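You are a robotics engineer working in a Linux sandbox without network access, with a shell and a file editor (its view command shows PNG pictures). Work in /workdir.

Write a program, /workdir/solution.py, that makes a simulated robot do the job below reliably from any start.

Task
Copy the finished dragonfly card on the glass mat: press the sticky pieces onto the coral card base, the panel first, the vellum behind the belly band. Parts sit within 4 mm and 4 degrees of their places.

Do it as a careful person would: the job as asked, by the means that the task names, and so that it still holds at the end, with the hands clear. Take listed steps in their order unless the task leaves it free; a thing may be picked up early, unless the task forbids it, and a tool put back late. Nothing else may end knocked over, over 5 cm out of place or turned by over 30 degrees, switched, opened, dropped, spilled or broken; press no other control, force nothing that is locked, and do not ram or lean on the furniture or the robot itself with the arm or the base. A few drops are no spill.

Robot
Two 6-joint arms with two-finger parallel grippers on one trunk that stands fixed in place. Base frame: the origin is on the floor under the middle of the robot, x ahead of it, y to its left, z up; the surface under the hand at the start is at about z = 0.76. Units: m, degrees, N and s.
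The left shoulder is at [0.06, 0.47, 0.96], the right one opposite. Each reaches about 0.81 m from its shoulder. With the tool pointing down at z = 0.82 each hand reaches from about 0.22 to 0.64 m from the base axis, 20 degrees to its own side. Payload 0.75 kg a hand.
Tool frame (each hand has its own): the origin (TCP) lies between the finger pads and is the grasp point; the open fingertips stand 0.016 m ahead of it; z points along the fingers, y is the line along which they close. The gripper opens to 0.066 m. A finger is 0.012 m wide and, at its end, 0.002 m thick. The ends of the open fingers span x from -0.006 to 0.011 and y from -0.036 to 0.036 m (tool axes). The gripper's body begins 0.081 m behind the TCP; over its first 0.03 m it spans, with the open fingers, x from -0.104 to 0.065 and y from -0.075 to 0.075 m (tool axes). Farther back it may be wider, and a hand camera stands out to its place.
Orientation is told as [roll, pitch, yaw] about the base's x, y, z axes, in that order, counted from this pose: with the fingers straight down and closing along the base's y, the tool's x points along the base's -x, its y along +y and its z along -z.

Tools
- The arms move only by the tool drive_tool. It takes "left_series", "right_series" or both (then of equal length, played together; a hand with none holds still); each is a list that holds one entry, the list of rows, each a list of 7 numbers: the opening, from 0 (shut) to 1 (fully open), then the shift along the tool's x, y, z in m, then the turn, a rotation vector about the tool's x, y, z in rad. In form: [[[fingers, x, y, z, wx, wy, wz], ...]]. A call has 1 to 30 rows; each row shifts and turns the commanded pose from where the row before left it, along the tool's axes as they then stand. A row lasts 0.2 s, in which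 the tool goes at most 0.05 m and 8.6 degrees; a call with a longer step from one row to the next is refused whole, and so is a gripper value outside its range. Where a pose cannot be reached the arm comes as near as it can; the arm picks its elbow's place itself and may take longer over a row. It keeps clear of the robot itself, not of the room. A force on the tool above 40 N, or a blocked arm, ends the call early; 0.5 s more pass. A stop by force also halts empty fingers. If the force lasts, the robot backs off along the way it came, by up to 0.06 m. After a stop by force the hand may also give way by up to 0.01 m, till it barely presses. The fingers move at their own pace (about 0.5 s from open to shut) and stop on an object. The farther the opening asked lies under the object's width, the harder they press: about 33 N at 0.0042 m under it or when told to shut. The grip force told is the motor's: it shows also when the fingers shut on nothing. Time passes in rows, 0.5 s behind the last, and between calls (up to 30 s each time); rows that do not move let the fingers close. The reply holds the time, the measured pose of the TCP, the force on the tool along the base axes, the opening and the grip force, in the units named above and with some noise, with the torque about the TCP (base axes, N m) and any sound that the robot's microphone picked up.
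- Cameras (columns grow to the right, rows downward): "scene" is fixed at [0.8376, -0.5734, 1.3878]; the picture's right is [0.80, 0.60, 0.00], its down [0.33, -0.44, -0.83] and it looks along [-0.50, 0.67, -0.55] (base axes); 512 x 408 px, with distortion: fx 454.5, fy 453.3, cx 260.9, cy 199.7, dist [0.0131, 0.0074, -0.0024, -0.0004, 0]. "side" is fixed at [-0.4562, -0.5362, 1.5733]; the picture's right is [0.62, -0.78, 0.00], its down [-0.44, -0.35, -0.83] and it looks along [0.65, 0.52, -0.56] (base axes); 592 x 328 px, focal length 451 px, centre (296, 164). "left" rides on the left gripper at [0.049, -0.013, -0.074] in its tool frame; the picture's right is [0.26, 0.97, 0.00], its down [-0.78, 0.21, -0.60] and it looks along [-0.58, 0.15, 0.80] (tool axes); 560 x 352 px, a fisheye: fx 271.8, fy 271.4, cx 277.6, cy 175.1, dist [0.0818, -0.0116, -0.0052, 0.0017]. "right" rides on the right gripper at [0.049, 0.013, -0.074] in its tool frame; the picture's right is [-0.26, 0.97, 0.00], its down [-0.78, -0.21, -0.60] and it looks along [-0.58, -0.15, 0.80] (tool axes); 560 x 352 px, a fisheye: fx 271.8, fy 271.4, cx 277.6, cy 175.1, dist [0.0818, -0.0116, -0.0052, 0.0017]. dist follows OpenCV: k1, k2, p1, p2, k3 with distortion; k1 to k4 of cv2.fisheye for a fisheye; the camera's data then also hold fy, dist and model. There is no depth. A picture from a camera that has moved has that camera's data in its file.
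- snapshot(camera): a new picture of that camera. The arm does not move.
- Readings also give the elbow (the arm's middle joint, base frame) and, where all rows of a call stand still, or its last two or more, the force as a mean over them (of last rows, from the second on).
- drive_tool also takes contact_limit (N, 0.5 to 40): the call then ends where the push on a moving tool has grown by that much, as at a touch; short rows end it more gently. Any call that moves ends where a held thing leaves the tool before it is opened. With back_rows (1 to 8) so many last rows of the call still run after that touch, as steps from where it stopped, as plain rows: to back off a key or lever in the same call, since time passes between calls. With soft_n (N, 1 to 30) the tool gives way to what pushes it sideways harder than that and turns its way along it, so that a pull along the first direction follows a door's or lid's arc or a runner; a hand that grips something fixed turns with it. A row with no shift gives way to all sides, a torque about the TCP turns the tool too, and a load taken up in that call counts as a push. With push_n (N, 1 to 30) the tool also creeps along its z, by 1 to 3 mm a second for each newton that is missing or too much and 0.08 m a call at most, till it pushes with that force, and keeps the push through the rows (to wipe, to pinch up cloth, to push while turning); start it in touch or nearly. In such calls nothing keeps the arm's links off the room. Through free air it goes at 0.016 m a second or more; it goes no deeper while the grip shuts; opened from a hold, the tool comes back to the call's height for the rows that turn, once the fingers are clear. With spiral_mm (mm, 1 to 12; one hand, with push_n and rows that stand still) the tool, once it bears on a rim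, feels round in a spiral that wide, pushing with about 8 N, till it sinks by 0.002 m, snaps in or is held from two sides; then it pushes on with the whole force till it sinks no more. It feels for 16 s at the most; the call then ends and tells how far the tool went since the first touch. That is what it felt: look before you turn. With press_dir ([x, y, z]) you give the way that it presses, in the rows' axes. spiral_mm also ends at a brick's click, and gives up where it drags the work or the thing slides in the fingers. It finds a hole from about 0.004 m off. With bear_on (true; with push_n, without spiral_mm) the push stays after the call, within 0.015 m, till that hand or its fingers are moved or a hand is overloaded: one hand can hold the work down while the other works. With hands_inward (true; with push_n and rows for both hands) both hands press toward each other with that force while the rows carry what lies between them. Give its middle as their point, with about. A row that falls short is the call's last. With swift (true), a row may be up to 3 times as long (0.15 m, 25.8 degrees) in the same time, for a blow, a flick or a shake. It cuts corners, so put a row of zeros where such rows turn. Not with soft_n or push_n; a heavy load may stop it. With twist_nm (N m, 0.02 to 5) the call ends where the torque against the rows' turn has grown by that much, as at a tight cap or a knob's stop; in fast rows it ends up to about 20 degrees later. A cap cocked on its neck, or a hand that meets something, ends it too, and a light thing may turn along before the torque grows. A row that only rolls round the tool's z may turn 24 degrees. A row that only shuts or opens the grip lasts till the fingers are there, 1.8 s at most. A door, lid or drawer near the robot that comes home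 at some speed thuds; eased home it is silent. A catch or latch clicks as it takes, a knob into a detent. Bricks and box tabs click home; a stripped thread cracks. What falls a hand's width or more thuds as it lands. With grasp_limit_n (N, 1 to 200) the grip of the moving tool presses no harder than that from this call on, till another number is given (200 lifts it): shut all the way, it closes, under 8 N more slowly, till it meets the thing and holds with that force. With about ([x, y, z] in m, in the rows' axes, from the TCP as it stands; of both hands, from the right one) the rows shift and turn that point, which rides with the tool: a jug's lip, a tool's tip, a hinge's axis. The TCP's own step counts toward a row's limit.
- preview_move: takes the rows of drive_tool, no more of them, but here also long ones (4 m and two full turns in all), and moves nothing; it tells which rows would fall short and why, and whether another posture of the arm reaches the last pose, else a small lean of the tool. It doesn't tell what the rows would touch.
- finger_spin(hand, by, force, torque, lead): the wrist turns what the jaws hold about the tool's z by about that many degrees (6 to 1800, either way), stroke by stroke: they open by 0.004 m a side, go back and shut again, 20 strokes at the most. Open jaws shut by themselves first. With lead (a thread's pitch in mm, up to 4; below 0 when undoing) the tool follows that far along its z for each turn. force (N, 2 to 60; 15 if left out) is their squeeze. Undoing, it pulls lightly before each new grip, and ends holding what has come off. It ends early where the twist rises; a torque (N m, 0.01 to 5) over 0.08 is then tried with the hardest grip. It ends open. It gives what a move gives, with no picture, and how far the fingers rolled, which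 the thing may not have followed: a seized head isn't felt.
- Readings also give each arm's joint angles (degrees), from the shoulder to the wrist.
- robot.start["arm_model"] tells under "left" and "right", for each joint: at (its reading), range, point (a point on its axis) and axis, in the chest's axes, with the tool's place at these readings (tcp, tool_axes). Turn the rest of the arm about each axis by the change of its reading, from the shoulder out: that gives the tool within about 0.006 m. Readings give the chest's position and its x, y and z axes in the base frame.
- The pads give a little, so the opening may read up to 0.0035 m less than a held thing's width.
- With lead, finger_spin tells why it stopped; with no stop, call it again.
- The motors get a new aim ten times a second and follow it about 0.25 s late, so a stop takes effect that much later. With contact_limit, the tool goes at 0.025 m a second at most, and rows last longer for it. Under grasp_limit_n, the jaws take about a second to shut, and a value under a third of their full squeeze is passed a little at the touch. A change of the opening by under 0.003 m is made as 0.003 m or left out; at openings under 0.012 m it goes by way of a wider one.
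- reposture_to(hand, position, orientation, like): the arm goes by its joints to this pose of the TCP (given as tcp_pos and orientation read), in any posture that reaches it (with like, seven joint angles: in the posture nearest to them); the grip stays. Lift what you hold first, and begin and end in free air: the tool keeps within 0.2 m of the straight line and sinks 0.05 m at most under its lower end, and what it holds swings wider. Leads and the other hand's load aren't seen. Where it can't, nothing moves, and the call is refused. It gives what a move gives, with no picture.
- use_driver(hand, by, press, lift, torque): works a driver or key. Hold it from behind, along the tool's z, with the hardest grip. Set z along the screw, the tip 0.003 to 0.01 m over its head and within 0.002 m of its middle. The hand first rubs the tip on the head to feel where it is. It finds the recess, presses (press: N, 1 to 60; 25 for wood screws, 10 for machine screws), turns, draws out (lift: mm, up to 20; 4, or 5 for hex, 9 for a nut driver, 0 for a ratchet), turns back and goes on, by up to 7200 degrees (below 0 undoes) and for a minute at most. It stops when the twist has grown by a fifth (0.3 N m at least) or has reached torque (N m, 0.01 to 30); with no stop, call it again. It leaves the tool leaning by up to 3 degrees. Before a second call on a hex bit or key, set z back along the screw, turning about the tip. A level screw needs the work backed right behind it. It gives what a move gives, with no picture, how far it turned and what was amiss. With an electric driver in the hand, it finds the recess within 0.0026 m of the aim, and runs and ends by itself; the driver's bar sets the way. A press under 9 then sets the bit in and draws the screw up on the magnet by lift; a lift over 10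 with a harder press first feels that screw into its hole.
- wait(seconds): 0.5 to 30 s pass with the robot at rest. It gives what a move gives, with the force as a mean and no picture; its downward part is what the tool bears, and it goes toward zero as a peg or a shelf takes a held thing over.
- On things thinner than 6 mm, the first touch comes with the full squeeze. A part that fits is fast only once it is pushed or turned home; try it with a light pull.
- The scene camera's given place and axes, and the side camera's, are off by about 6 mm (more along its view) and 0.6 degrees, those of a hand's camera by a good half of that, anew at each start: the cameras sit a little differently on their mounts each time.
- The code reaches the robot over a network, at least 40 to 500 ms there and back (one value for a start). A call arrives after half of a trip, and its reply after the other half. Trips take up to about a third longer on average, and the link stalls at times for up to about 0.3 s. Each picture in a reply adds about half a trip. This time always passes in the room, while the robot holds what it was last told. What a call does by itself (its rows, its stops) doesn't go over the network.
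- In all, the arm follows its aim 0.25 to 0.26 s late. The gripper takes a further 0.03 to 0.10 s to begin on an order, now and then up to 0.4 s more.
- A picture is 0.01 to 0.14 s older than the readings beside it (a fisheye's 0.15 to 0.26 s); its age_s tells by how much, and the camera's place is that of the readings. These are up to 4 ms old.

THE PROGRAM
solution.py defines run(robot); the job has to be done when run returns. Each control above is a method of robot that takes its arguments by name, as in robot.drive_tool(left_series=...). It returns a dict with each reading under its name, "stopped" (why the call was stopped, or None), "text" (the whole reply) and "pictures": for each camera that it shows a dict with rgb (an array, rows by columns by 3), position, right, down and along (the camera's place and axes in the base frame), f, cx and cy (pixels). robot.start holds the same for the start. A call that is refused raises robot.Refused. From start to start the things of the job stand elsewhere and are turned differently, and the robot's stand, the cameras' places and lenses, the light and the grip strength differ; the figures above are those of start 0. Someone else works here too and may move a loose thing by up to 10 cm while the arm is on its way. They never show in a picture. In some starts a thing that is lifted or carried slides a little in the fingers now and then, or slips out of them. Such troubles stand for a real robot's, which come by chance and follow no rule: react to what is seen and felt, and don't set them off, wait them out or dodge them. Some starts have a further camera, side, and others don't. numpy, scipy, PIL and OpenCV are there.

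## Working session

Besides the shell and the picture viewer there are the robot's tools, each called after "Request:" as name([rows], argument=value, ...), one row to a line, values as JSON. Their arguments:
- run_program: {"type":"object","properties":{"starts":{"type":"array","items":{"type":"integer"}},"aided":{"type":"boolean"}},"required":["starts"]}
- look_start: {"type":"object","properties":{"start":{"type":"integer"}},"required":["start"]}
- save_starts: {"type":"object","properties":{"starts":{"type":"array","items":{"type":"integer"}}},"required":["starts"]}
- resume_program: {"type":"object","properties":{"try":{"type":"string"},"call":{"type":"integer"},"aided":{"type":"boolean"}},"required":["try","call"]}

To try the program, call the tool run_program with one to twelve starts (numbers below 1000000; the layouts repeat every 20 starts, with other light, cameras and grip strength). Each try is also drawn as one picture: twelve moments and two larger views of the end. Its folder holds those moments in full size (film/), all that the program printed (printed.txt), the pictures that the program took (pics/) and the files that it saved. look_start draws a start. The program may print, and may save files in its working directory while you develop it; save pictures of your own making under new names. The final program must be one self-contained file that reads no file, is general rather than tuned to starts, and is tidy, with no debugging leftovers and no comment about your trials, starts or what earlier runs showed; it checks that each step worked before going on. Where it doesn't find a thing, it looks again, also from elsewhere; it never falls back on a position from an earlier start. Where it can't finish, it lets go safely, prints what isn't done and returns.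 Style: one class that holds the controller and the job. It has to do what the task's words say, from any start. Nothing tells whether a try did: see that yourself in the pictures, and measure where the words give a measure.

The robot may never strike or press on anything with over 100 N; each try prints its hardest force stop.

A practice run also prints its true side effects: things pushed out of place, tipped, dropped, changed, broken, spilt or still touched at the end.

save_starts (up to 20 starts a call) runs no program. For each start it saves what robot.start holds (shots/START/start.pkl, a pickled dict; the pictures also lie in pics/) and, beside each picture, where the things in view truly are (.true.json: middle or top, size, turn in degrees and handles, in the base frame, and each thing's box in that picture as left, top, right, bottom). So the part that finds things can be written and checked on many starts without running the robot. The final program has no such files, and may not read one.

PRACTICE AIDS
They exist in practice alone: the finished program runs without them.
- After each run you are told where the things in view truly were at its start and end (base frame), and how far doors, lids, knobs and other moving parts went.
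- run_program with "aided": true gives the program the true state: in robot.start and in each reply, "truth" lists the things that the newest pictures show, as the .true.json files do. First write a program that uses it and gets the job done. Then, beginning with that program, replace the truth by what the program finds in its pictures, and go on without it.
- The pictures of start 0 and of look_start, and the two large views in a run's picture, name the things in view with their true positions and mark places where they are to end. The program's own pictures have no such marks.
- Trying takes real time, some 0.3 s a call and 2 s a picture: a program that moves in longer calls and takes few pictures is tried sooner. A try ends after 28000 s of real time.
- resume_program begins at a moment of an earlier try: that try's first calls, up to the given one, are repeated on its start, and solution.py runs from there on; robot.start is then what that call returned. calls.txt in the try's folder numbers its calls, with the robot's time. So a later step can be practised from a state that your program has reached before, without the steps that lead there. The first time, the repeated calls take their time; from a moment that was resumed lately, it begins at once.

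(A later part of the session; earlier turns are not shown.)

```bash
cd /workdir && ls && wc -l job.py && sed -n 1,330p job.py
```

```text
astray_label.pkl
core.py
counter
crop.py
dev.py
dev5.py
dev_head.py
drop.py
drop2.py
dump.py
dump2.py
e1.py
e10.py
e11.py
e12.py
e13.py
e14.py
e15.py
e16.py
e17.py
e18.py
e19.py
e2.py
e20.py
e21.py
e22.py
e23.py
e24.py
e25.py
e26.py
e27.py
e28.py
e29.py
e3.py
e30.py
e31.py
e32.py
e33.py
e34.py
e35.py
e4.py
e5.py
e6.py
e7.py
e8.py
e9.py
fit.py
job.py
job_v1.py
job_v10.py
job_v2.py
job_v3.py
job_v4.py
job_v5.py
job_v6.py
job_v7.py
job_v8.py
job_v9.py
kin.py
lay.py
lib.py
m0.py
mk.sh
notes_of.py
pics
rep.py
rt.py
runs
sheet.py
shots
solution.py
spy.py
start0
summ.py
t1.py
t10.py
t11.py
t12.py
t13.py
t14.py
t15.py
t16.py
t17.py
t18.py
t19.py
t2.py
t20.py
t21.py
t22.py
t23.py
t24.py
t3.py
t30.py
t31.py
t4.py
t40.py
t41.py
t42.py
t43.py
t44.py
t45.py
t46.py
t47.py
t48.py
t49.py
t5.py
t50.py
t51.py
t52.py
t53.py
t6.py
t60.py
t61.py
t62.py
t63.py
t64.py
t65.py
t66.py
t67.py
t7.py
t70.py
t71.py
t72.py
t73.py
t74.py
t75.py
t76.py
t77.py
t78.py
t79.py
t8.py
t80.py
t81.py
t82.py
t9.py
v
1116 job.py
"""Assemble the dragonfly card: the panel goes on with the left hand, the toppers with the right.

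The joints read some degrees off and stick, so the hand cameras lead: each picture is fitted to the known
outlines, and one Kalman filter tracks the joints' offsets, the cameras' mounts and the poses of all things.
A thing's frame lies in the middle of its top face, x to the robot's right and y away from it.
A hand's frame has the tool's axes and lies at the corner of the fingertips that leads when the hand leans.
"""
from contextlib import contextmanager, suppress
from itertools import product
from types import SimpleNamespace

import cv2
import numpy as np
from numpy.linalg import inv, norm
from scipy.optimize import lsq_linear
from scipy.spatial.transform import Rotation

MM, DEG = 0.001, np.pi / 180
HANDS = ('left', 'right')
JOINTS = [0, 1, 3, 4, 5, 6]
SHOULDER = np.eye(6)[1]
EASY_RANGE = np.radians([(-100, 100), (-60, 67), (30, 165), (-170, 170), (15, 120), (-172, 172)])
MISS_WEIGHT = np.array([100, 100, 100, 1, 1, 5])
STIFFNESS = np.array([43, 130, 227, 10, 37, 10])
TIP = np.array([-1.7, 0, 15.6]) * MM
PAD_MIDDLE = 5.1 * MM
FULL_OPENING = 66 * MM
HOUSING = np.array([(-102, -75, -97), (-102, 75, -97)]) * MM

BOARD_TOP, CARD_TOP, POST_TOP, PANEL_TOP = 0.768, 0.778, 0.7818, 0.800
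CROSSING, LOOKOUT, PARKED = 0.806, 0.960, 0.990
PANEL_WIDTH, PANEL_THICKNESS, PANEL_OVERHANG = 123 * MM, 2 * MM, 12 * MM
PANEL_TILT = 32 * DEG
PRESS_FORCE, GRIP_FORCE, HOLD_FORCE = 8, 5, 10
TRIES, TIGHTEST, LOOSEST, TOLERANCE = 10, 2.5, 3.6, 4

# Outlines of the die-cuts in tenths of a millimetre, counter-clockwise round their middles.
BUTTERFLY = """-44,124 -70,103 -84,74 -78,46 -54,12 -59,8 -92,11 -109,2 -120,-15 -126,-37 -110,-58 -86,-68
    -70,-67 -46,-52 -40,-53 -34,-63 -36,-85 -32,-101 -13,-119 12,-124 34,-109 42,-90 41,-68 24,-40 32,-36
    74,-44 100,-36 118,-16 126,6 126,25 112,44 80,60 64,60 22,41 18,47 22,78 10,100 -18,120"""
SMALL_DRAGONFLY = """193,136 180,141 142,140 106,123 65,91 29,50 21,49 4,64 -16,60 -22,50 -20,33 -25,26
    -100,32 -143,22 -168,9 -192,-18 -194,-35 -179,-47 -149,-55 -125,-55 -84,-46 -81,-53 -99,-83 -103,-123
    -95,-139 -80,-141 -50,-128 -30,-110 -6,-62 -3,-34 5,-28 12,-34 40,-96 51,-133 60,-141 74,-141 82,-133
    82,-121 70,-105 35,-29 35,-13 44,-13 84,-37 126,-46 181,-38 192,-31 194,-22 173,1 146,14 99,21 38,11
    32,25 41,31 109,46 149,68 187,109"""
LARGE_DRAGONFLY = """-249,256 -255,228 -253,209 -238,166 -216,130 -252,115 -263,99 -256,88 -238,76 -221,72
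    -217,64 -275,43 -293,27 -293,15 -281,2 -250,-15 -212,-25 -176,-27 -173,-34 -180,-49 -172,-57 -150,-59
    -126,-54 -80,-24 -70,-27 -136,-212 -154,-233 -156,-247 -148,-261 -128,-267 -111,-257 -108,-227 -44,-62
    -38,-57 -30,-62 -27,-81 -17,-100 14,-123 34,-120 42,-104 41,-85 48,-81 98,-118 151,-137 173,-138
    211,-128 213,-117 205,-86 209,-82 241,-83 248,-77 243,-63 211,-28 273,-3 293,19 283,47 265,67 231,89
    170,105 87,96 10,71 5,79 23,90 32,105 25,132 11,141 -3,142 -19,135 -30,120 -38,119 -82,198 -126,241
    -153,256 -187,266 -223,267"""

PEARLS = [(-2.4, -12.7), (23.9, -5.1), (-53.3, 2.2), (-9.2, 23.4), (52, 30.7), (17, 31.9), (-47.8, 52), (-1.1, 76.1)]
PALE_PINK = [(-0.4, 1, 0), (1, -0.7, 0)]

# The parts in the order of work, in mm and degrees. colour: the mix of red, green and blue that is higher
# inside the outline than outside; place: the top's middle on the model card; spots: where to press; seat: the
# post on the topper board; grip: x, y and turn; width and depth: of that grip; droop: how far it hangs down.
PARTS = {
    'panel': dict(outline=(123, 173), colours=[(1, -1, 0)], thickness=2, place=(0, 0, 2),
                  spots=[(0, 0), (0, 60), (0, -60)]),
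    'vellum': dict(outline=(123, 27), colours=PALE_PINK, thickness=0.4, place=(0, -44, 2.5),
                   spots=[(0, 0), (-25, 0), (-50, 0), (25, 0), (50, 0)],
                   seat=(0, -75), grip=(26, 0, 0), width=27, depth=8.5, droop=55),
    'band': dict(outline=(123, 27), colours=[(0.1, -1, 0.6)], thickness=0.7, place=(0, -44, 3.2),
                 spots=[(0, 0), (-40, 0), (40, 0)], seat=(0, -20), grip=(0, 0, 0), width=26.5, depth=3),
    'large dragonfly': dict(outline=LARGE_DRAGONFLY, colours=PALE_PINK, thickness=4, place=(-28.5, -28.2, 6.8),
                            spots=[(-3, 5)], seat=(-52, 56), grip=(-4, -4.8, -23.5), width=46.5, depth=4.5,
                            overlaps=['band']),
    'label': dict(outline=(55, 13.5), colours=[(-0.75, 0.5, 0.5), (1.5, -2.5, 1.5)], thickness=2.5, place=(34.2, 48.7, 4.5),
                  spots=[(0, 0)], seat=(55, 35), grip=(0, 0, 0), width=13, depth=3),
    'small dragonfly': dict(outline=SMALL_DRAGONFLY, colours=PALE_PINK, thickness=4, place=(32, 11.9, 6),
                            spots=[(3, -1)], seat=(52, 84), grip=(2.9, -3.3, 22.5), width=22.5, depth=4),
    'butterfly': dict(outline=BUTTERFLY, colours=PALE_PINK, thickness=4, place=(-30.6, 57.1, 6),
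                      spots=[(0, 1)], seat=(98, -50), grip=(-0.3, -0.6, -32), width=18.5, depth=4),
}
BASES = {
    'card': dict(outline=(133, 181), colours=[(1, -0.5, 0)]),
    'board': dict(outline=(240, 200), colours=[(0, 0, -1)]),
}

# A finger's silhouette as its camera sees it, in mm (the hand's frame, y counted outward from the pad).
FINGER_EDGES = [((9.85, 2.43, -1.09), (17.24, 17.99, -37.46)),
                ((5.54, 0, -0.1), (0.51, 0, -0.5)),
                ((-0.14, -0.05, -1.04), (-14.8, 4.02, -41.55))]
FINGER_MIDDLE = (4.7, 8, -17.6)
FINGER_SHADOW = [(10.2, 2, 0.3), (10.2, 0, 0.3), (0, 0, -0.1), (-14.8, 4, -41.6), (-29.3, 8, -81.6), (-58.3, 8, -115.6),
                 (-58.3, 90, -115.6), (23.7, 90, -50.6), (23.7, 27, -45.6), (17.2, 18, -37.6)]


def frame(axes, origin):
    return np.vstack([np.column_stack([axes, origin]), [0, 0, 0, 1]])


def rotation(vector):
    return cv2.Rodrigues(np.array(vector, float))[0]


def shift(x=0.0, y=0.0, z=0.0):
    return frame(np.eye(3), [x, y, z])


def turn(x=0.0, y=0.0, z=0.0):
    return frame(rotation([x, y, z]), [0, 0, 0])


def step_of(pose):
    """A pose as shift and rotation vector."""
    return np.r_[pose[:3, 3], Rotation.from_matrix(pose[:3, :3]).as_rotvec()]


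def pose_of(step):
    return frame(rotation(step[3:]), step[:3])


def gap(start, goal):
    """The shift and the turn, along the base's axes, from one pose to another."""
    return np.r_[goal[:3, 3] - start[:3, 3], step_of(goal @ inv(start))[3:]]


def carry(pose, points):
    return points @ pose[:3, :3].T + pose[:3, 3]


def unit(vectors):
    return vectors / (norm(vectors, axis=-1, keepdims=True) + 1e-12)


def level(x, y, z):
    """The frame of a thing that lies square to the robot."""
    return shift(x, y, z) @ turn(z=-90 * DEG)


def levelled(pose):
    return shift(*pose[:3, 3]) @ turn(z=np.arctan2(pose[1, 0], pose[0, 0]))


def leaning(hand, angle=30 * DEG):
    """A hand in the frame of what it touches: the fingers close along y and the wrist leans to its own side."""
    return turn(z=np.pi * (hand == 'left')) @ turn(y=np.pi + angle)


def spread(slide, lift, tilt, spin):
    """The doubt about a flat thing's pose, from millimetres and degrees."""
    return np.array([slide * MM, slide * MM, lift * MM, tilt * DEG, tilt * DEG, spin * DEG])


def eased(count):
    parts = np.linspace(0, 1, count + 1)[1:]
    return parts ** 2 * (3 - 2 * parts)


class CardMaker:
    """A step that goes wrong raises InterruptedError and is tried afresh; a RuntimeError ends the job."""

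    def __init__(self, robot):
        self.robot = robot
        self.now = robot.start
        self.arms = {hand: self.make_arm(hand) for hand in HANDS}
        self.things = {}
        self.slots = {}
        self.doubt = np.zeros((0, 0))
        for hand in HANDS:
            self.add_unknown((hand, 'joints'), np.array([1, 1, 1, 3, 3, 3]) * DEG)
            self.add_unknown((hand, 'camera'), np.r_[3 * MM, 3 * MM, 6 * MM, [0.4 * DEG] * 3])
        for name, facts in {**BASES, **PARTS}.items():
            self.add_thing(name, **facts)
        self.add_unknown('fingers', np.zeros(6))
        self.allowance = np.eye(4)

    # ---------------------------------------------------------------- kinematics

    def make_arm(self, hand):
        model = self.now['arm_model'][hand]
        chest = np.array(self.now['chest position'])
        picture = self.now['pictures'][hand]
        camera_axes = Rotation.from_matrix(np.transpose([picture['right'], picture['down'], picture['along']]))
        tool_axes = Rotation.from_matrix(np.transpose(model['tool_axes']))
        return SimpleNamespace(
            at=np.radians(model['at'])[JOINTS], limits=np.radians(model['range'])[JOINTS],
            points=np.array(model['point'])[JOINTS] + chest, axes=unit(np.array(model['axis'])[JOINTS]),
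            tip=frame(tool_axes.as_matrix(), model['tcp'] + chest) @ shift(*TIP),
            mount=inv(self.reading(hand)) @ frame(camera_axes.as_matrix(), picture['position']), aligned=False,
            offsets=np.zeros(6), aim=self.reading(hand), grip=1.0,
            slack=np.radians([[0, -0.95, -0.55, 0, 0, 0], [0.15, 1.05, 0.33, 0, 0, 0]]).T,
            slack_doubt=np.array([np.diag([0.5, width]) ** 2 for width in (0.1, 0.4, 0.15, 0, 0, 0)]) * DEG ** 2)

    def reading(self, hand):
        axes = Rotation.from_euler('xyz', self.now[hand + '_orientation'], degrees=True).as_matrix() * [-1, 1, -1]
        return frame(axes, self.now[hand + '_tcp_pos']) @ shift(*TIP)

    def forward(self, hand, angles):
        """The hand's pose at these joint angles, and its Jacobian."""
        arm = self.arms[hand]
        pose, points, axes = np.eye(4), [], []
        for point, axis, angle in zip(arm.points, arm.axes, angles - arm.at):
            points.append(carry(pose, point))
            axes.append(pose[:3, :3] @ axis)
            swing = rotation(axis * angle)
            pose = pose @ frame(swing, point - swing @ point)
        pose = pose @ arm.tip
        return pose, np.hstack([np.cross(axes, pose[:3, 3] - points), axes]).T

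    def angles(self, hand):
        """The joint readings, sharpened by the finer reading of the tool's pose."""
        angles = np.radians(self.now[hand + '_joint angles'])[JOINTS]
        pose, jacobian = self.forward(hand, angles)
        weight = np.repeat([7.0, 1.2], 3)
        system = np.vstack([jacobian * weight[:, None], np.eye(6)])
        target = np.r_[gap(pose, self.reading(hand)) * weight, np.zeros(6)]
        return angles + np.linalg.lstsq(system, target, rcond=None)[0]

    def stance(self, hand, angles=None):
        """The hand's true pose and Jacobian at these readings or the present ones, as far as pictures have shown."""
        return self.forward(hand, (self.angles(hand) if angles is None else angles) + self.arms[hand].offsets)

    def inverse(self, hand, goal, angles=None):
        """The readings that bring the hand nearest to a pose; at the end of a joint's range it tilts."""
        angles = np.clip(self.angles(hand) if angles is None else angles, *EASY_RANGE.T)
        for _ in range(40):
            pose, jacobian = self.stance(hand, angles)
            bounds = np.clip(EASY_RANGE.T - angles, -0.2, 0.2)
            change = lsq_linear(jacobian * MISS_WEIGHT[:, None], gap(pose, goal) * MISS_WEIGHT, bounds, 'bvls').x
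            angles = angles + change
            if np.abs(change).max() < 1e-4:
                break
        return angles

    def posture_for(self, hand, goal):
        """The same from the present readings, unless the wrist gets nearer when it is unwound first."""
        present = self.angles(hand)
        unwound = np.r_[present[:3], 0, 50 * DEG, present[3] + present[5]]
        postures = [self.inverse(hand, goal, seed) for seed in (present, unwound)]
        kept, fresh = (norm(gap(self.stance(hand, angles)[0], goal) * MISS_WEIGHT) for angles in postures)
        return postures[int(fresh < kept - 3 * DEG)]

    def nearest(self, hand, goal):
        return self.stance(hand, self.posture_for(hand, goal))[0]

    # ---------------------------------------------------------------- motion

    def command(self, hand, aims, **options):
        arm, rows = self.arms[hand], []
        for aim in aims:
            step = step_of(shift(*TIP) @ inv(arm.aim) @ aim @ shift(*-TIP))
            count = int(max(1, np.ceil(norm(step[:3]) / 0.048), np.ceil(norm(step[3:]) / 0.145)))
            step /= count
            rows += [[arm.grip, *rotation(step[3:] * i).T @ step[:3], *step[3:]] for i in range(count)]
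            arm.aim = aim
        for first in range(0, len(rows), 30):
            series = [np.array(rows[first:first + 30]).tolist()]
            self.now = self.robot.drive_tool(**{hand + '_series': series}, **options)
            if self.now['stopped']:
                arm.aim = self.forward(hand, self.aim_for(hand, self.angles(hand), 0))[0]
                arm.slack_doubt[:, 0, 0] += (0.5 * DEG) ** 2
                raise InterruptedError(self.now['stopped'])

    def load_on(self, hand, angles):
        """The shoulder's sag and friction grow with the arm's reach."""
        reach = norm(self.forward(hand, angles)[1][:2, 0])
        return 1 + SHOULDER * (reach - 0.55) / 0.7

    def aim_for(self, hand, angles, way):
        """A joint rests short of its aim by a sag, and by its friction in the way that it went."""
        arm = self.arms[hand]
        aim = angles + (arm.slack[:, 0] + way * arm.slack[:, 1]) * self.load_on(hand, angles)
        return np.clip(aim, arm.limits[:, 0] + DEG, arm.limits[:, 1] - DEG)

    def follow(self, hand, path, free=True):
        """Lead the joints through a list of readings. In free air they are left relaxed, so that they don't creep."""
        start = mark = self.angles(hand)
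        aims, way, run = [], np.zeros(6), np.zeros(6)
        for angles in path:
            moves = np.abs(angles - mark) > 0.03 * DEG
            turned = moves & (np.sign(angles - mark) != way)
            way = np.where(turned, np.sign(angles - mark), way)
            run = np.where(turned, 0, run) + moves * np.abs(angles - mark)
            mark = np.where(moves, angles, mark)
            aims.append(self.aim_for(hand, angles, way))
        aims += [aims[-1]] * 2
        rest = [self.aim_for(hand, path[-1], 0)] * free
        self.command(hand, [self.forward(hand, aim)[0] for aim in aims + rest])
        if free:
            self.learn_slack(hand, aims[-1], self.angles(hand) - start, way, run)

    def learn_slack(self, hand, aimed, moved, way, run):
        arm, angles = self.arms[hand], self.angles(hand)
        drift = 0.04 * DEG + 0.015 * norm(moved[1:3]) + 0.004 * norm(moved)
        for joint, seen in enumerate((aimed - angles) / self.load_on(hand, angles)):
            sticky = arm.slack[joint, 1] > 0
            row = np.array([1, way[joint]])
            doubt = arm.slack_doubt[joint] + np.diag([1, 0.1 * sticky]) * drift ** 2
            if sticky and run[joint] > 0 and moved[joint] * way[joint] < 0.03 * DEG and abs(moved[joint]) < 0.2 * DEG:
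                arm.slack[joint] += np.array([way[joint], 0.5]) * np.clip(run[joint], 0.1 * DEG, 0.2 * DEG) / 2
            elif run[joint] > 0 or not sticky:
                limit = 0.15 * DEG + 0.5 * abs(moved[joint]) if sticky else 2 * DEG
                gain = doubt @ row / (row @ doubt @ row + ((0.08 if sticky else 0.25) * DEG) ** 2)
                arm.slack[joint] += gain * np.clip(seen - row @ arm.slack[joint], -limit, limit)
                doubt = doubt - np.outer(gain, row @ doubt)
            arm.slack[joint] = np.clip(arm.slack[joint], np.radians([-4, 0.02 * sticky]), np.radians([4, 2.5]))
            arm.slack_doubt[joint] = doubt

    def glide(self, hand, end, pace=30 * MM):
        """Turn each joint evenly, so that the hand goes by about pace a row."""
        start = self.angles(hand)
        count = int(np.abs(end - start).max() * 0.55 / pace) + 2
        self.follow(hand, start + np.outer(eased(count), end - start))

    def trace(self, hand, poses):
        path = [self.angles(hand)]
        for pose in poses:
            path.append(self.inverse(hand, pose, path[-1]))
        self.follow(hand, path[1:])

    def line(self, hand, goal, pace=15 * MM):
        """Go straight, turning as even turns of the joints would; a long way arches where the housing hangs low."""
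        start, end = self.angles(hand), self.posture_for(hand, goal)
        first, last = self.stance(hand)[0], self.stance(hand, end)[0]
        if norm(gap(last, goal)[:3]) > 10 * MM:
            raise InterruptedError(f'the {hand} hand cannot reach there')
        way, path = gap(first, last)[:3], []
        room = max(0, norm(way) - 0.08)
        for part in eased(int(max(norm(way), np.abs(end - start).max() * 0.15) / pace) + 2):
            angles = start + (end - start) * part
            pose = frame(self.stance(hand, angles)[0][:3, :3], first[:3, 3] + way * part)
            arch = np.clip(POST_TOP + 12 * MM - carry(pose, HOUSING)[:, 2].min(), 0, room * part * (1 - part))
            path.append(self.inverse(hand, shift(z=arch) @ pose, angles))
        self.follow(hand, path)
```

```bash
cd /workdir && sed -n 330,720p job.py
```

```text
    def cross(self, hand, goal, pace=20 * MM):
        """Go to a pose by a way that clears all that lies on the table."""
        start = self.stance(hand)[0]
        if start[2, 3] < CROSSING - 3 * MM:
            self.rise(hand, CROSSING - start[2, 3])
        self.line(hand, shift(z=max(0, CROSSING - goal[2, 3])) @ goal, pace)
        if goal[2, 3] < CROSSING - 3 * MM:
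            self.line(hand, goal, 6 * MM)

    def settle(self, hand, goal, within=1 * MM):
        goal = self.nearest(hand, goal)
        for _ in range(6):
            miss = gap(self.stance(hand)[0], goal)
            if norm(miss[:3]) < within and norm(miss[3:]) < DEG:
                return
            self.line(hand, goal, 4 * MM)

    def rise(self, hand, height, pace=4 * MM):
        self.glide(hand, self.angles(hand) + SHOULDER * height / self.stance(hand)[1][2, 1], pace)

    def alight(self, hand, goal, stalls=2):
        """Come down on a pose: the other joints are trimmed first, and the shoulder alone does the last bit."""
        for step in range(14):
            angles, end, miss = self.angles(hand), self.inverse(hand, goal), gap(goal, self.stance(hand)[0])
            if norm(miss[:2]) > 15 * MM or np.abs(end - angles).max() > 25 * DEG:
                raise InterruptedError(f'the {hand} hand did not come over its goal')
            height, near = miss[2], miss[2] < 2 * MM
            if height < 0.5 * MM or stalls == 0:
                return
            end[3:] = np.where(np.abs(end - angles)[3:] < 0.7 * DEG, angles[3:], end[3:])
            pose, jacobian = self.stance(hand, end)
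            end[:3] += np.linalg.solve(jacobian[:3, :3], gap(pose, goal)[:3])
            astray = (np.abs(end - angles) * np.maximum(norm(jacobian[:3], axis=0), 0.1) > 0.6 * MM) & (SHOULDER == 0)
            if astray.any() and step < 5 and not near:
                end += SHOULDER * min(height, 5 * MM) / jacobian[2, 1]
                self.glide(hand, np.where(astray | (SHOULDER == 1), end, angles), 3 * MM)
            else:
                self.rise(hand, -height if near else -0.65 * height, 3 * MM)
                stalls -= near and (self.angles(hand) - angles)[1] < 0.03 * DEG

    def bear_down(self, hand, force):
        """Bend each joint's spring by its share of a downward force at the fingertips; gives the way back."""
        angles, jacobian = self.angles(hand), self.stance(hand)[1]
        bend = -force * jacobian[2] / STIFFNESS - SHOULDER * 2 * MM / jacobian[2, 1]
        self.follow(hand, angles + np.outer([0.1, 0.3, 0.6, 1], bend), free=False)
        return angles + np.outer([1, 0.6, 0.3, 0], bend)

    @contextmanager
    def bearing_down(self, hand, force):
        way_back = self.bear_down(hand, force)
        yield
        self.follow(hand, way_back, free=False)
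        self.rise(hand, 12 * MM)

    def set_grip(self, hand, opening, force=200):
        arm = self.arms[hand]
        arm.grip = float(np.clip(opening / FULL_OPENING, 0, 1))
        self.command(hand, [arm.aim], grasp_limit_n=force)
        return self.now[hand + '_gripper_width']

    def open_wide(self, hand):
        if self.arms[hand].grip < 1:
            self.set_grip(hand, FULL_OPENING)

    def reposture(self, hand, goal):
        """Go to a pose by the robot's own move, after which its commanded pose is known exactly."""
        tool = goal @ shift(*-TIP)
        orientation = Rotation.from_matrix(tool[:3, :3] * [-1, 1, -1]).as_euler('xyz', degrees=True)
        like = np.insert(np.degrees(self.inverse(hand, goal)), 2, 0)
        self.now = self.robot.reposture_to(hand=hand, position=tool[:3, 3].tolist(),
                                           orientation=orientation.tolist(), like=like.tolist())
        self.arms[hand].aim = goal

    # ---------------------------------------------------------------- what is known of hands and things

    def add_unknown(self, name, doubt):
        self.slots[name] = slice(len(self.doubt), len(self.doubt) + 6)
        self.doubt = np.pad(self.doubt, (0, 6))
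        self.loosen(name, doubt)

    def loosen(self, name, doubt):
        slot = self.slots[name]
        self.doubt[slot, slot] += np.diag(np.square(doubt))

    def add_thing(self, name, outline, colours, thickness=0, place=(0, 0, 0), spots=(), seat=(0, 0), grip=(0, 0, 0),
                  width=0, depth=0, droop=0, overlaps=()):
        if isinstance(outline, str):
            corners = np.array([pair.split(',') for pair in outline.split()], float) * MM / 10
        else:
            corners = np.array([(1, 1), (-1, 1), (-1, -1), (1, -1)]) * outline * MM / 2
        ring = np.vstack([corners, corners[:1]])
        along = np.r_[0, np.cumsum(norm(np.diff(ring, axis=0), axis=1))]
        marks = np.linspace(0, along[-1], 150, endpoint=False) + along[-1] / 300
        before, points, after = (np.column_stack([np.interp(marks + lead, along, ring[:, 0]),
                                                  np.interp(marks + lead, along, ring[:, 1]), 0 * marks])
                                 for lead in (-0.6 * MM, 0, 0.6 * MM))
        smooth = norm(after - before, axis=1) > 1.1 * MM
        tangents = unit(after - before)[smooth]
        self.things[name] = SimpleNamespace(
            name=name, corners=corners, colours=np.float32(colours), points=points[smooth], tangents=tangents,
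            normals=np.cross(tangents, [0, 0, 1]), sides=tangents[:, :2] ** 2,
            thickness=thickness * MM, place=shift(*np.array(place) * MM),
            spots=[shift(x * MM, y * MM) for x, y in spots],
            seat=shift(seat[0] * MM, seat[1] * MM, POST_TOP - BOARD_TOP + thickness * MM),
            grip=shift(grip[0] * MM, grip[1] * MM) @ turn(z=grip[2] * DEG), width=width * MM, depth=depth * MM,
            droop=droop * MM, overlaps=overlaps, reach=6 if width else 13, pose=np.eye(4), holder=None, taken_at=None,
            astray=False)
        self.add_unknown(name, np.zeros(6))

    def put(self, name, pose, doubt, holder=None):
        """Start afresh on a thing's pose, which counts from its holder's hand or from the base."""
        slot = self.slots[name]
        self.doubt[slot, :] = self.doubt[:, slot] = 0
        self.loosen(name, doubt)
        self.things[name].pose, self.things[name].holder = pose, holder

    def where(self, name):
        thing = self.things[name]
        return self.stance(thing.holder)[0] @ thing.pose if thing.holder else thing.pose

    def place_of(self, name):
        return self.where('card') @ self.things[name].place

    def laid_flat(self, name):
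        """A part's pose, made level and brought to the height of its place."""
        pose = levelled(self.where(name))
        return shift(z=self.place_of(name)[2, 3] - pose[2, 3]) @ pose

    def over_card(self, name):
        return np.all(np.abs(inv(self.where('card')) @ self.where(name))[:2, 3] < self.things['card'].corners[0] + 12 * MM)

    def in_place(self, name, within):
        """Whether a part lies within so many millimetres and degrees of its place."""
        miss = step_of(inv(self.place_of(name)) @ self.where(name))
        return norm(miss[:2]) < within * MM and abs(miss[5]) < within * DEG

    def correct(self, change):
        for hand, arm in self.arms.items():
            arm.offsets = arm.offsets + change[self.slots[hand, 'joints']]
            arm.mount = arm.mount @ pose_of(change[self.slots[hand, 'camera']])
        for name, thing in self.things.items():
            thing.pose = thing.pose @ pose_of(change[self.slots[name]])

    # ---------------------------------------------------------------- seeing

    def snap(self, hand):
        return self.make_view(hand, self.robot.snapshot(camera=hand)['pictures'][hand])

    def make_view(self, hand, picture):
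        """A picture with the arms' readings, a mask of what the fingers leave clear, and its shadows lifted."""
        view = SimpleNamespace(hand=hand, lens=picture, rgb=picture['rgb'].astype(np.float32),
                               angles={h: self.angles(h) for h in HANDS}, opening=self.now[hand + '_gripper_width'])
        hidden = np.zeros(view.rgb.shape[:2], np.uint8)
        corners = np.array(FINGER_SHADOW) * MM + [0, view.opening / 2, 0]
        ring = np.linspace(corners, np.roll(corners, -1, axis=0), 8, axis=1).reshape(-1, 3)
        for side in ([1, 1, 1], [1, -1, 1]):
            pixels = self.project(view, carry(inv(self.arms[hand].mount), ring * side))
            cv2.fillPoly(hidden, [np.int32(pixels + 0.5)], 1)
        view.clear = np.float32(1 - cv2.dilate(hidden, np.ones((5, 5))))
        light, share = (cv2.GaussianBlur(image, (0, 0), 8) for image in (view.rgb.max(axis=2) * view.clear, view.clear))
        view.even = view.rgb * (150 / (light / (share + 1e-3) + 12))[..., None]
        self.loosen((hand, 'joints'), np.array([0.03, 0.03, 0.03, 0.1, 0.1, 0.1]) * DEG)
        return view

    def without(self, view, *names):
        """The same view, with what these things cover left out."""
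        clear = view.clear.copy()
        for thing in (self.things[name] for name in names):
            pixels = self.project(view, carry(inv(self.camera(view)) @ self.seen_at(view, thing), thing.points))
            cv2.fillPoly(clear, [np.int32(pixels + 0.5)], 0)
            cv2.polylines(clear, [np.int32(pixels + 0.5)], True, 0, 3)
        return SimpleNamespace(**{**vars(view), 'clear': clear})

    def camera(self, view):
        return self.stance(view.hand, view.angles[view.hand])[0] @ self.arms[view.hand].mount

    def seen_at(self, view, thing):
        return self.stance(thing.holder, view.angles[thing.holder])[0] @ thing.pose if thing.holder else thing.pose

    @staticmethod
    def project(view, points):
        """Pixels of points that are given in the fisheye camera's frame."""
        lens = view.lens
        radius = norm(points[..., :2], axis=-1) + 1e-12
        angle = np.minimum(np.arctan2(radius, points[..., 2]), 1.3)
        scale = angle * np.polyval([*lens['dist'][::-1], 1], angle ** 2) / radius
        return points[..., :2] * scale[..., None] * [lens['f'], lens['fy']] + [lens['cx'], lens['cy']]

    @staticmethod
    def sample(image, pixels):
        pixels = pixels.astype(np.float32)
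        return cv2.remap(image, pixels[..., 0], pixels[..., 1], cv2.INTER_LINEAR)

    @staticmethod
    def mixes(thing):
        """A thing that has gone astray may lie on any ground, so all its colour mixes are tried."""
        return thing.colours if thing.astray else thing.colours[:1]

    def find_edges(self, view, thing, reach):
        """Across each point of the outline, the steepest fall in the thing's colour within reach."""
        pose = inv(self.camera(view)) @ self.seen_at(view, thing)
        pixels, ahead, outward = (self.project(view, carry(pose, thing.points + 1e-4 * lead))
                                  for lead in (0, thing.tangents, thing.normals))
        ahead = unit(ahead - pixels)
        across = ahead[:, ::-1] * [-1, 1]
        across *= np.sign(np.sum(across * (outward - pixels), axis=1, keepdims=True))
        offsets = np.arange(-reach - 1.5, reach + 1.6, 0.5)
        probes = pixels[:, None] + offsets[:, None] * across[:, None]
        profile = sum(self.sample(view.even, probes + side * ahead[:, None]) for side in (-1, 0, 1)) @ self.mixes(thing).T / 3
        free = self.sample(view.clear, probes) > 0.99
        if thing.holder and thing.droop:
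            free[thing.points[:, 0] < 0] = False
        fall = np.where(free[:, :-4] & free[:, 4:], (profile[:, :-4] - profile[:, 4:]).max(axis=2), np.nan)
        offsets = offsets[2:-2]
        best = np.nan_to_num(fall * np.exp(-0.5 * (offsets / (reach + 1)) ** 2))[:, 1:-1].argmax(axis=1) + 1
        before, peak, after = (fall[np.arange(len(best)), best + i] for i in (-1, 0, 1))
        bulge = 2 * peak - before - after
        found = (peak > 4) & (bulge > 1e-3) & (np.abs(before - after) < 2 * bulge)
        if found.any():
            found &= peak > 0.25 * np.median(peak[found])
        miss = offsets[best][found] + 0.25 * (after - before)[found] / bulge[found]
        return SimpleNamespace(thing=thing, points=thing.points, sides=thing.sides, found=found, miss=miss,
                               across=across[found], pixels=pixels[found] + miss[:, None] * across[found],
                               in_view=np.isfinite(fall[:, len(offsets) // 2]))

    def find_pearls(self, view, thing, reach):
        """The brightest speck within reach of each pearl on the panel; it counts as ten points of an edge each way."""
        points = np.pad(np.array(PEARLS) * MM, ((0, 0), (0, 1)))
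        expected = self.project(view, carry(inv(self.camera(view)) @ self.seen_at(view, thing), points))
        green = cv2.GaussianBlur(view.even[..., 1], (0, 0), 1)
        ring = cv2.circle(np.zeros((13, 13), np.uint8), (6, 6), 6, 1)
        specks = green * view.clear * (green - cv2.dilate(green, ring) > 6)
        steps = np.arange(-reach, reach + 0.1, 0.2)
        probes = np.float32(expected[:, None] + np.dstack(np.meshgrid(steps, steps)).reshape(-1, 2))
        light = cv2.remap(green, probes, None, cv2.INTER_CUBIC) * (self.sample(specks, probes) > 0)
        pixels = probes[np.arange(len(points)), light.argmax(axis=1)]
        which, across = np.repeat(np.arange(len(points)), 20), np.tile(np.eye(2), (10 * len(points), 1))
        found = (light.max(axis=1) > 0)[which]
        return SimpleNamespace(thing=thing, points=points[which], sides=across, found=found,
                               miss=norm(pixels - expected, axis=1)[which][found], across=across[found],
                               pixels=pixels[which][found], in_view=self.sample(view.clear, expected[None])[0, which] > 0.99)

    def edge_equations(self, view, edges):
        """How far the found edges lie from the expected ones, and how that hangs on each unknown."""
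        camera, pose = self.camera(view), self.seen_at(view, edges.thing)
        points = carry(pose, edges.points[edges.found])
        miss, *nudged = (np.sum((edges.pixels - self.project(view, carry(inv(camera), points + nudge)))
                                * edges.across, axis=1) for nudge in np.vstack([np.zeros(3), 1e-5 * np.eye(3)]))
        slope = (miss - np.array(nudged)).T / 1e-5

        def about(origin, axes):
            return np.hstack([slope @ axes, np.cross(points - origin[:3, 3], slope) @ axes])

        rows = np.zeros((len(points), len(self.doubt)))
        rows[:, self.slots[edges.thing.name]] += about(pose, pose[:3, :3])
        rows[:, self.slots[view.hand, 'camera']] -= about(camera, camera[:3, :3])
        for hand, sign in ((view.hand, -1), (edges.thing.holder, 1)):
            if hand:
                tool, jacobian = self.stance(hand, view.angles[hand])
                rows[:, self.slots[hand, 'joints']] += sign * about(tool, np.eye(3)) @ jacobian
        return rows, miss

    @staticmethod
    def support(edges, whole):
        """The share of the visible outline that the picture bears out, along the worse of the thing's two axes.

        Unless the whole pose is asked for, an axis whose edges are out of sight is left out.
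        """
        hits = np.zeros(len(edges.points))
        hits[edges.found] = np.abs(edges.miss) < 0.9
        seen, least = edges.in_view @ edges.sides, np.maximum(0.2 * edges.sides.sum(axis=0), 6)
        shares = hits @ edges.sides / np.maximum(seen, least)
        return shares[whole | (seen >= least)].min(initial=shares.max())

    def shows_pattern(self, view, thing):
        """Lattice and lettering tell the band and the label from plain strips, and brightness from the mat's grid."""
        inside = thing.points * np.array([[(0.8, 0.6, 0)], [(0.8, 0.3, 0)], [(0.8, 0, 0)]])
        pixels = self.project(view, carry(inv(self.camera(view)) @ self.seen_at(view, thing), inside))
        clear, light = self.sample(view.clear, pixels) > 0.99, view.rgb.max(axis=2)
        shades, lights = (self.sample(image, pixels)[clear] for image in (view.even[..., 1], light))
        return (clear.any() and np.ptp(np.percentile(shades, [10, 90])) > 13
                and np.median(lights) > 0.2 * np.percentile(light, 95))

    def fit(self, view, thing, reach=6, share=0.55, whole=False):
        """Fit hands and things to one outline (an iterated Kalman step); undone if the outline isn't there."""
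        # The right camera sees the panel over the card, against which its edges hardly show.
        find = self.find_pearls if (view.hand, thing.name) == ('right', 'panel') else self.find_edges
        arms = [(arm, arm.offsets, arm.mount) for arm in self.arms.values()]
        poses = [(other, other.pose) for other in self.things.values()]
        total = np.zeros(len(self.doubt))
        for span in [r for r in (20, 13, 9, 6, 4, 3, 2, 2) if r <= reach]:
            edges = find(view, thing, span)
            for _ in range(3):
                rows, miss = self.edge_equations(view, edges)
                pull = self.doubt @ (rows.T / (1 + (miss / (0.3 * span)) ** 2) / 0.8 ** 2)
                system = np.eye(len(total)) + pull @ rows
                change = np.linalg.solve(system, pull @ (miss + rows @ total)) - total
                self.correct(change)
                total += change
        patterned = thing.name not in ('band', 'label') or self.shows_pattern(view, thing)
        if patterned and self.support(find(view, thing, 2), whole) >= share:
            self.doubt = np.linalg.solve(system, self.doubt)
            self.doubt = (self.doubt + self.doubt.T) / 2
            return True
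        for arm, offsets, mount in arms:
            arm.offsets, arm.mount = offsets, mount
        for other, pose in poses:
            other.pose = pose
        return False

    def search(self, view, thing, mix, plane, span, swing):
        """Slide and turn the outline over a plane; the three poses at which the picture's edges suit it best."""
        radius = norm(thing.corners, axis=1).max()
        grain = np.clip(radius / 45, 0.6 * MM, 2 * MM)
        size = int(radius / grain) + 2
        xs, ys = (np.arange(-n, n + 1) * grain for n in (np.array(span) / grain).astype(int) + size)
        grid = carry(plane, np.stack([*np.meshgrid(xs, ys), np.zeros((len(ys), len(xs)))], axis=-1))
        pixels = self.project(view, carry(inv(self.camera(view)), grid))
        # The card is told from the panel, which is much like it, by the teal platform round it.
        image = np.minimum(view.even @ [1, -0.85, 0], 0) if thing.name == 'card' else view.even @ mix
        image = cv2.GaussianBlur(self.sample(np.float32(image), pixels), (0, 0), 1.2)
        clear = np.uint8(self.sample(view.clear, pixels) > 0.99)
        slope = np.dstack(np.gradient(image)[::-1]) * cv2.erode(clear, np.ones((5, 5)))[..., None]
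        slope /= norm(slope, axis=2, keepdims=True) + 3
        yaws, scores = np.linspace(-swing, swing, 2 * int(swing * radius / grain / 2.5) + 3), []
        for yaw in yaws:
            cells = np.round(carry(turn(z=yaw), thing.points) / grain).astype(int) + size
            stencil = np.zeros((2 * size + 1, 2 * size + 1, 2), np.float32)
            np.add.at(stencil, (cells[:, 1], cells[:, 0]), -carry(turn(z=yaw), thing.normals)[:, :2] / len(cells))
            scores.append(cv2.matchTemplate(np.float32(slope), stencil, cv2.TM_CCORR))
        turns, scores, poses = yaws[np.argmax(scores, axis=0)], np.max(scores, axis=0), []
        for _ in range(3):
            column, row = cv2.minMaxLoc(scores)[3]
            poses.append(plane @ shift(xs[column + size], ys[row + size]) @ turn(z=turns[row, column]))
            cv2.circle(scores, (column, row), 10, -1, cv2.FILLED)
        return poses

    def discover(self, view, name, planes, span, swing, doubt):
        """Search planes for a thing and fit it, a clear match before a fair one; if none fits, all stays as it was."""
        thing = self.things[name]
        known = thing.pose, self.doubt.copy()
        finds = [self.search(view, thing, mix, plane, span, swing) for mix, plane in product(self.mixes(thing), planes)]
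        poses = [pose for rank in zip(*finds) for pose in rank]
        for share, pose in product((0.85, self.fair_share(thing)), poses):
            self.put(name, inv(self.stance(thing.holder)[0]) @ pose if thing.holder else pose, doubt, thing.holder)
            if self.fit(view, thing, thing.reach, share, whole=not thing.holder):
                return True
        thing.pose, self.doubt = known
        return False

    @staticmethod
    def fair_share(thing):
        """Less is asked of a held thing, which the fingers hide."""
        return 0.45 if thing.holder else 0.65

    def align_camera(self, view):
        """Find how the hand's camera sits by the outline of the hand's own fingers before something bright."""
        arm, points, tangents, normals = self.arms[view.hand], [], [], []
        for side in ([1, 1, 1], [1, -1, 1]):
            for start, end in np.array(FINGER_EDGES) * MM:
                line = np.linspace(start, end, int(norm(end - start) / (2.2 * MM)) + 4)
                points.append((line + [0, view.opening / 2, 0]) * side)
                tangents.append(np.tile(unit(end - start), (len(line), 1)) * side)
                normals.append(unit(line - np.array(FINGER_MIDDLE) * MM) * side)
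        fingers = SimpleNamespace(name='fingers', colours=np.float32([(-1, 0, 0)]), points=np.vstack(points),
                                  tangents=np.vstack(tangents), normals=np.vstack(normals),
                                  pose=np.eye(4), holder=view.hand, droop=0, astray=False)
        fingers.sides = np.repeat(np.eye(2), len(fingers.points) // 2, axis=0)
        bare = SimpleNamespace(**{**vars(view), 'even': view.rgb, 'clear': np.ones_like(view.clear)})
        image = cv2.GaussianBlur(np.log(view.rgb.max(axis=2) + 10), (0, 0), 1.5)
        steps = np.arange(-10, 10.1, 1) * MM
        shifts = np.stack(np.meshgrid(steps, steps, 1.8 * steps), axis=-1).reshape(-1, 1, 3)
        inside, outside = (self.sample(image, self.project(view, carry(inv(arm.mount), fingers.points + lead) - shifts))
                           for lead in (-1.5 * MM * fingers.normals, 1.5 * MM * fingers.normals))
        best = shifts[np.tanh(2 * (outside - inside)).sum(axis=1).argmax(), 0]
        # What earlier pictures have tied to the mount moves along with it.
        slot = self.slots[view.hand, 'camera']
        ties = self.doubt[:, slot][:, :3]
        change = ties @ np.linalg.solve(ties[slot][:3], best)
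        self.correct(change)
        arm.aligned = self.fit(bare, fingers, 9, 0.55, whole=True)
        if not arm.aligned:
            self.correct(-change)
        return arm.aligned

    # ---------------------------------------------------------------- finding things

    def held(self):
        return [name for name, thing in self.things.items() if thing.holder]
```

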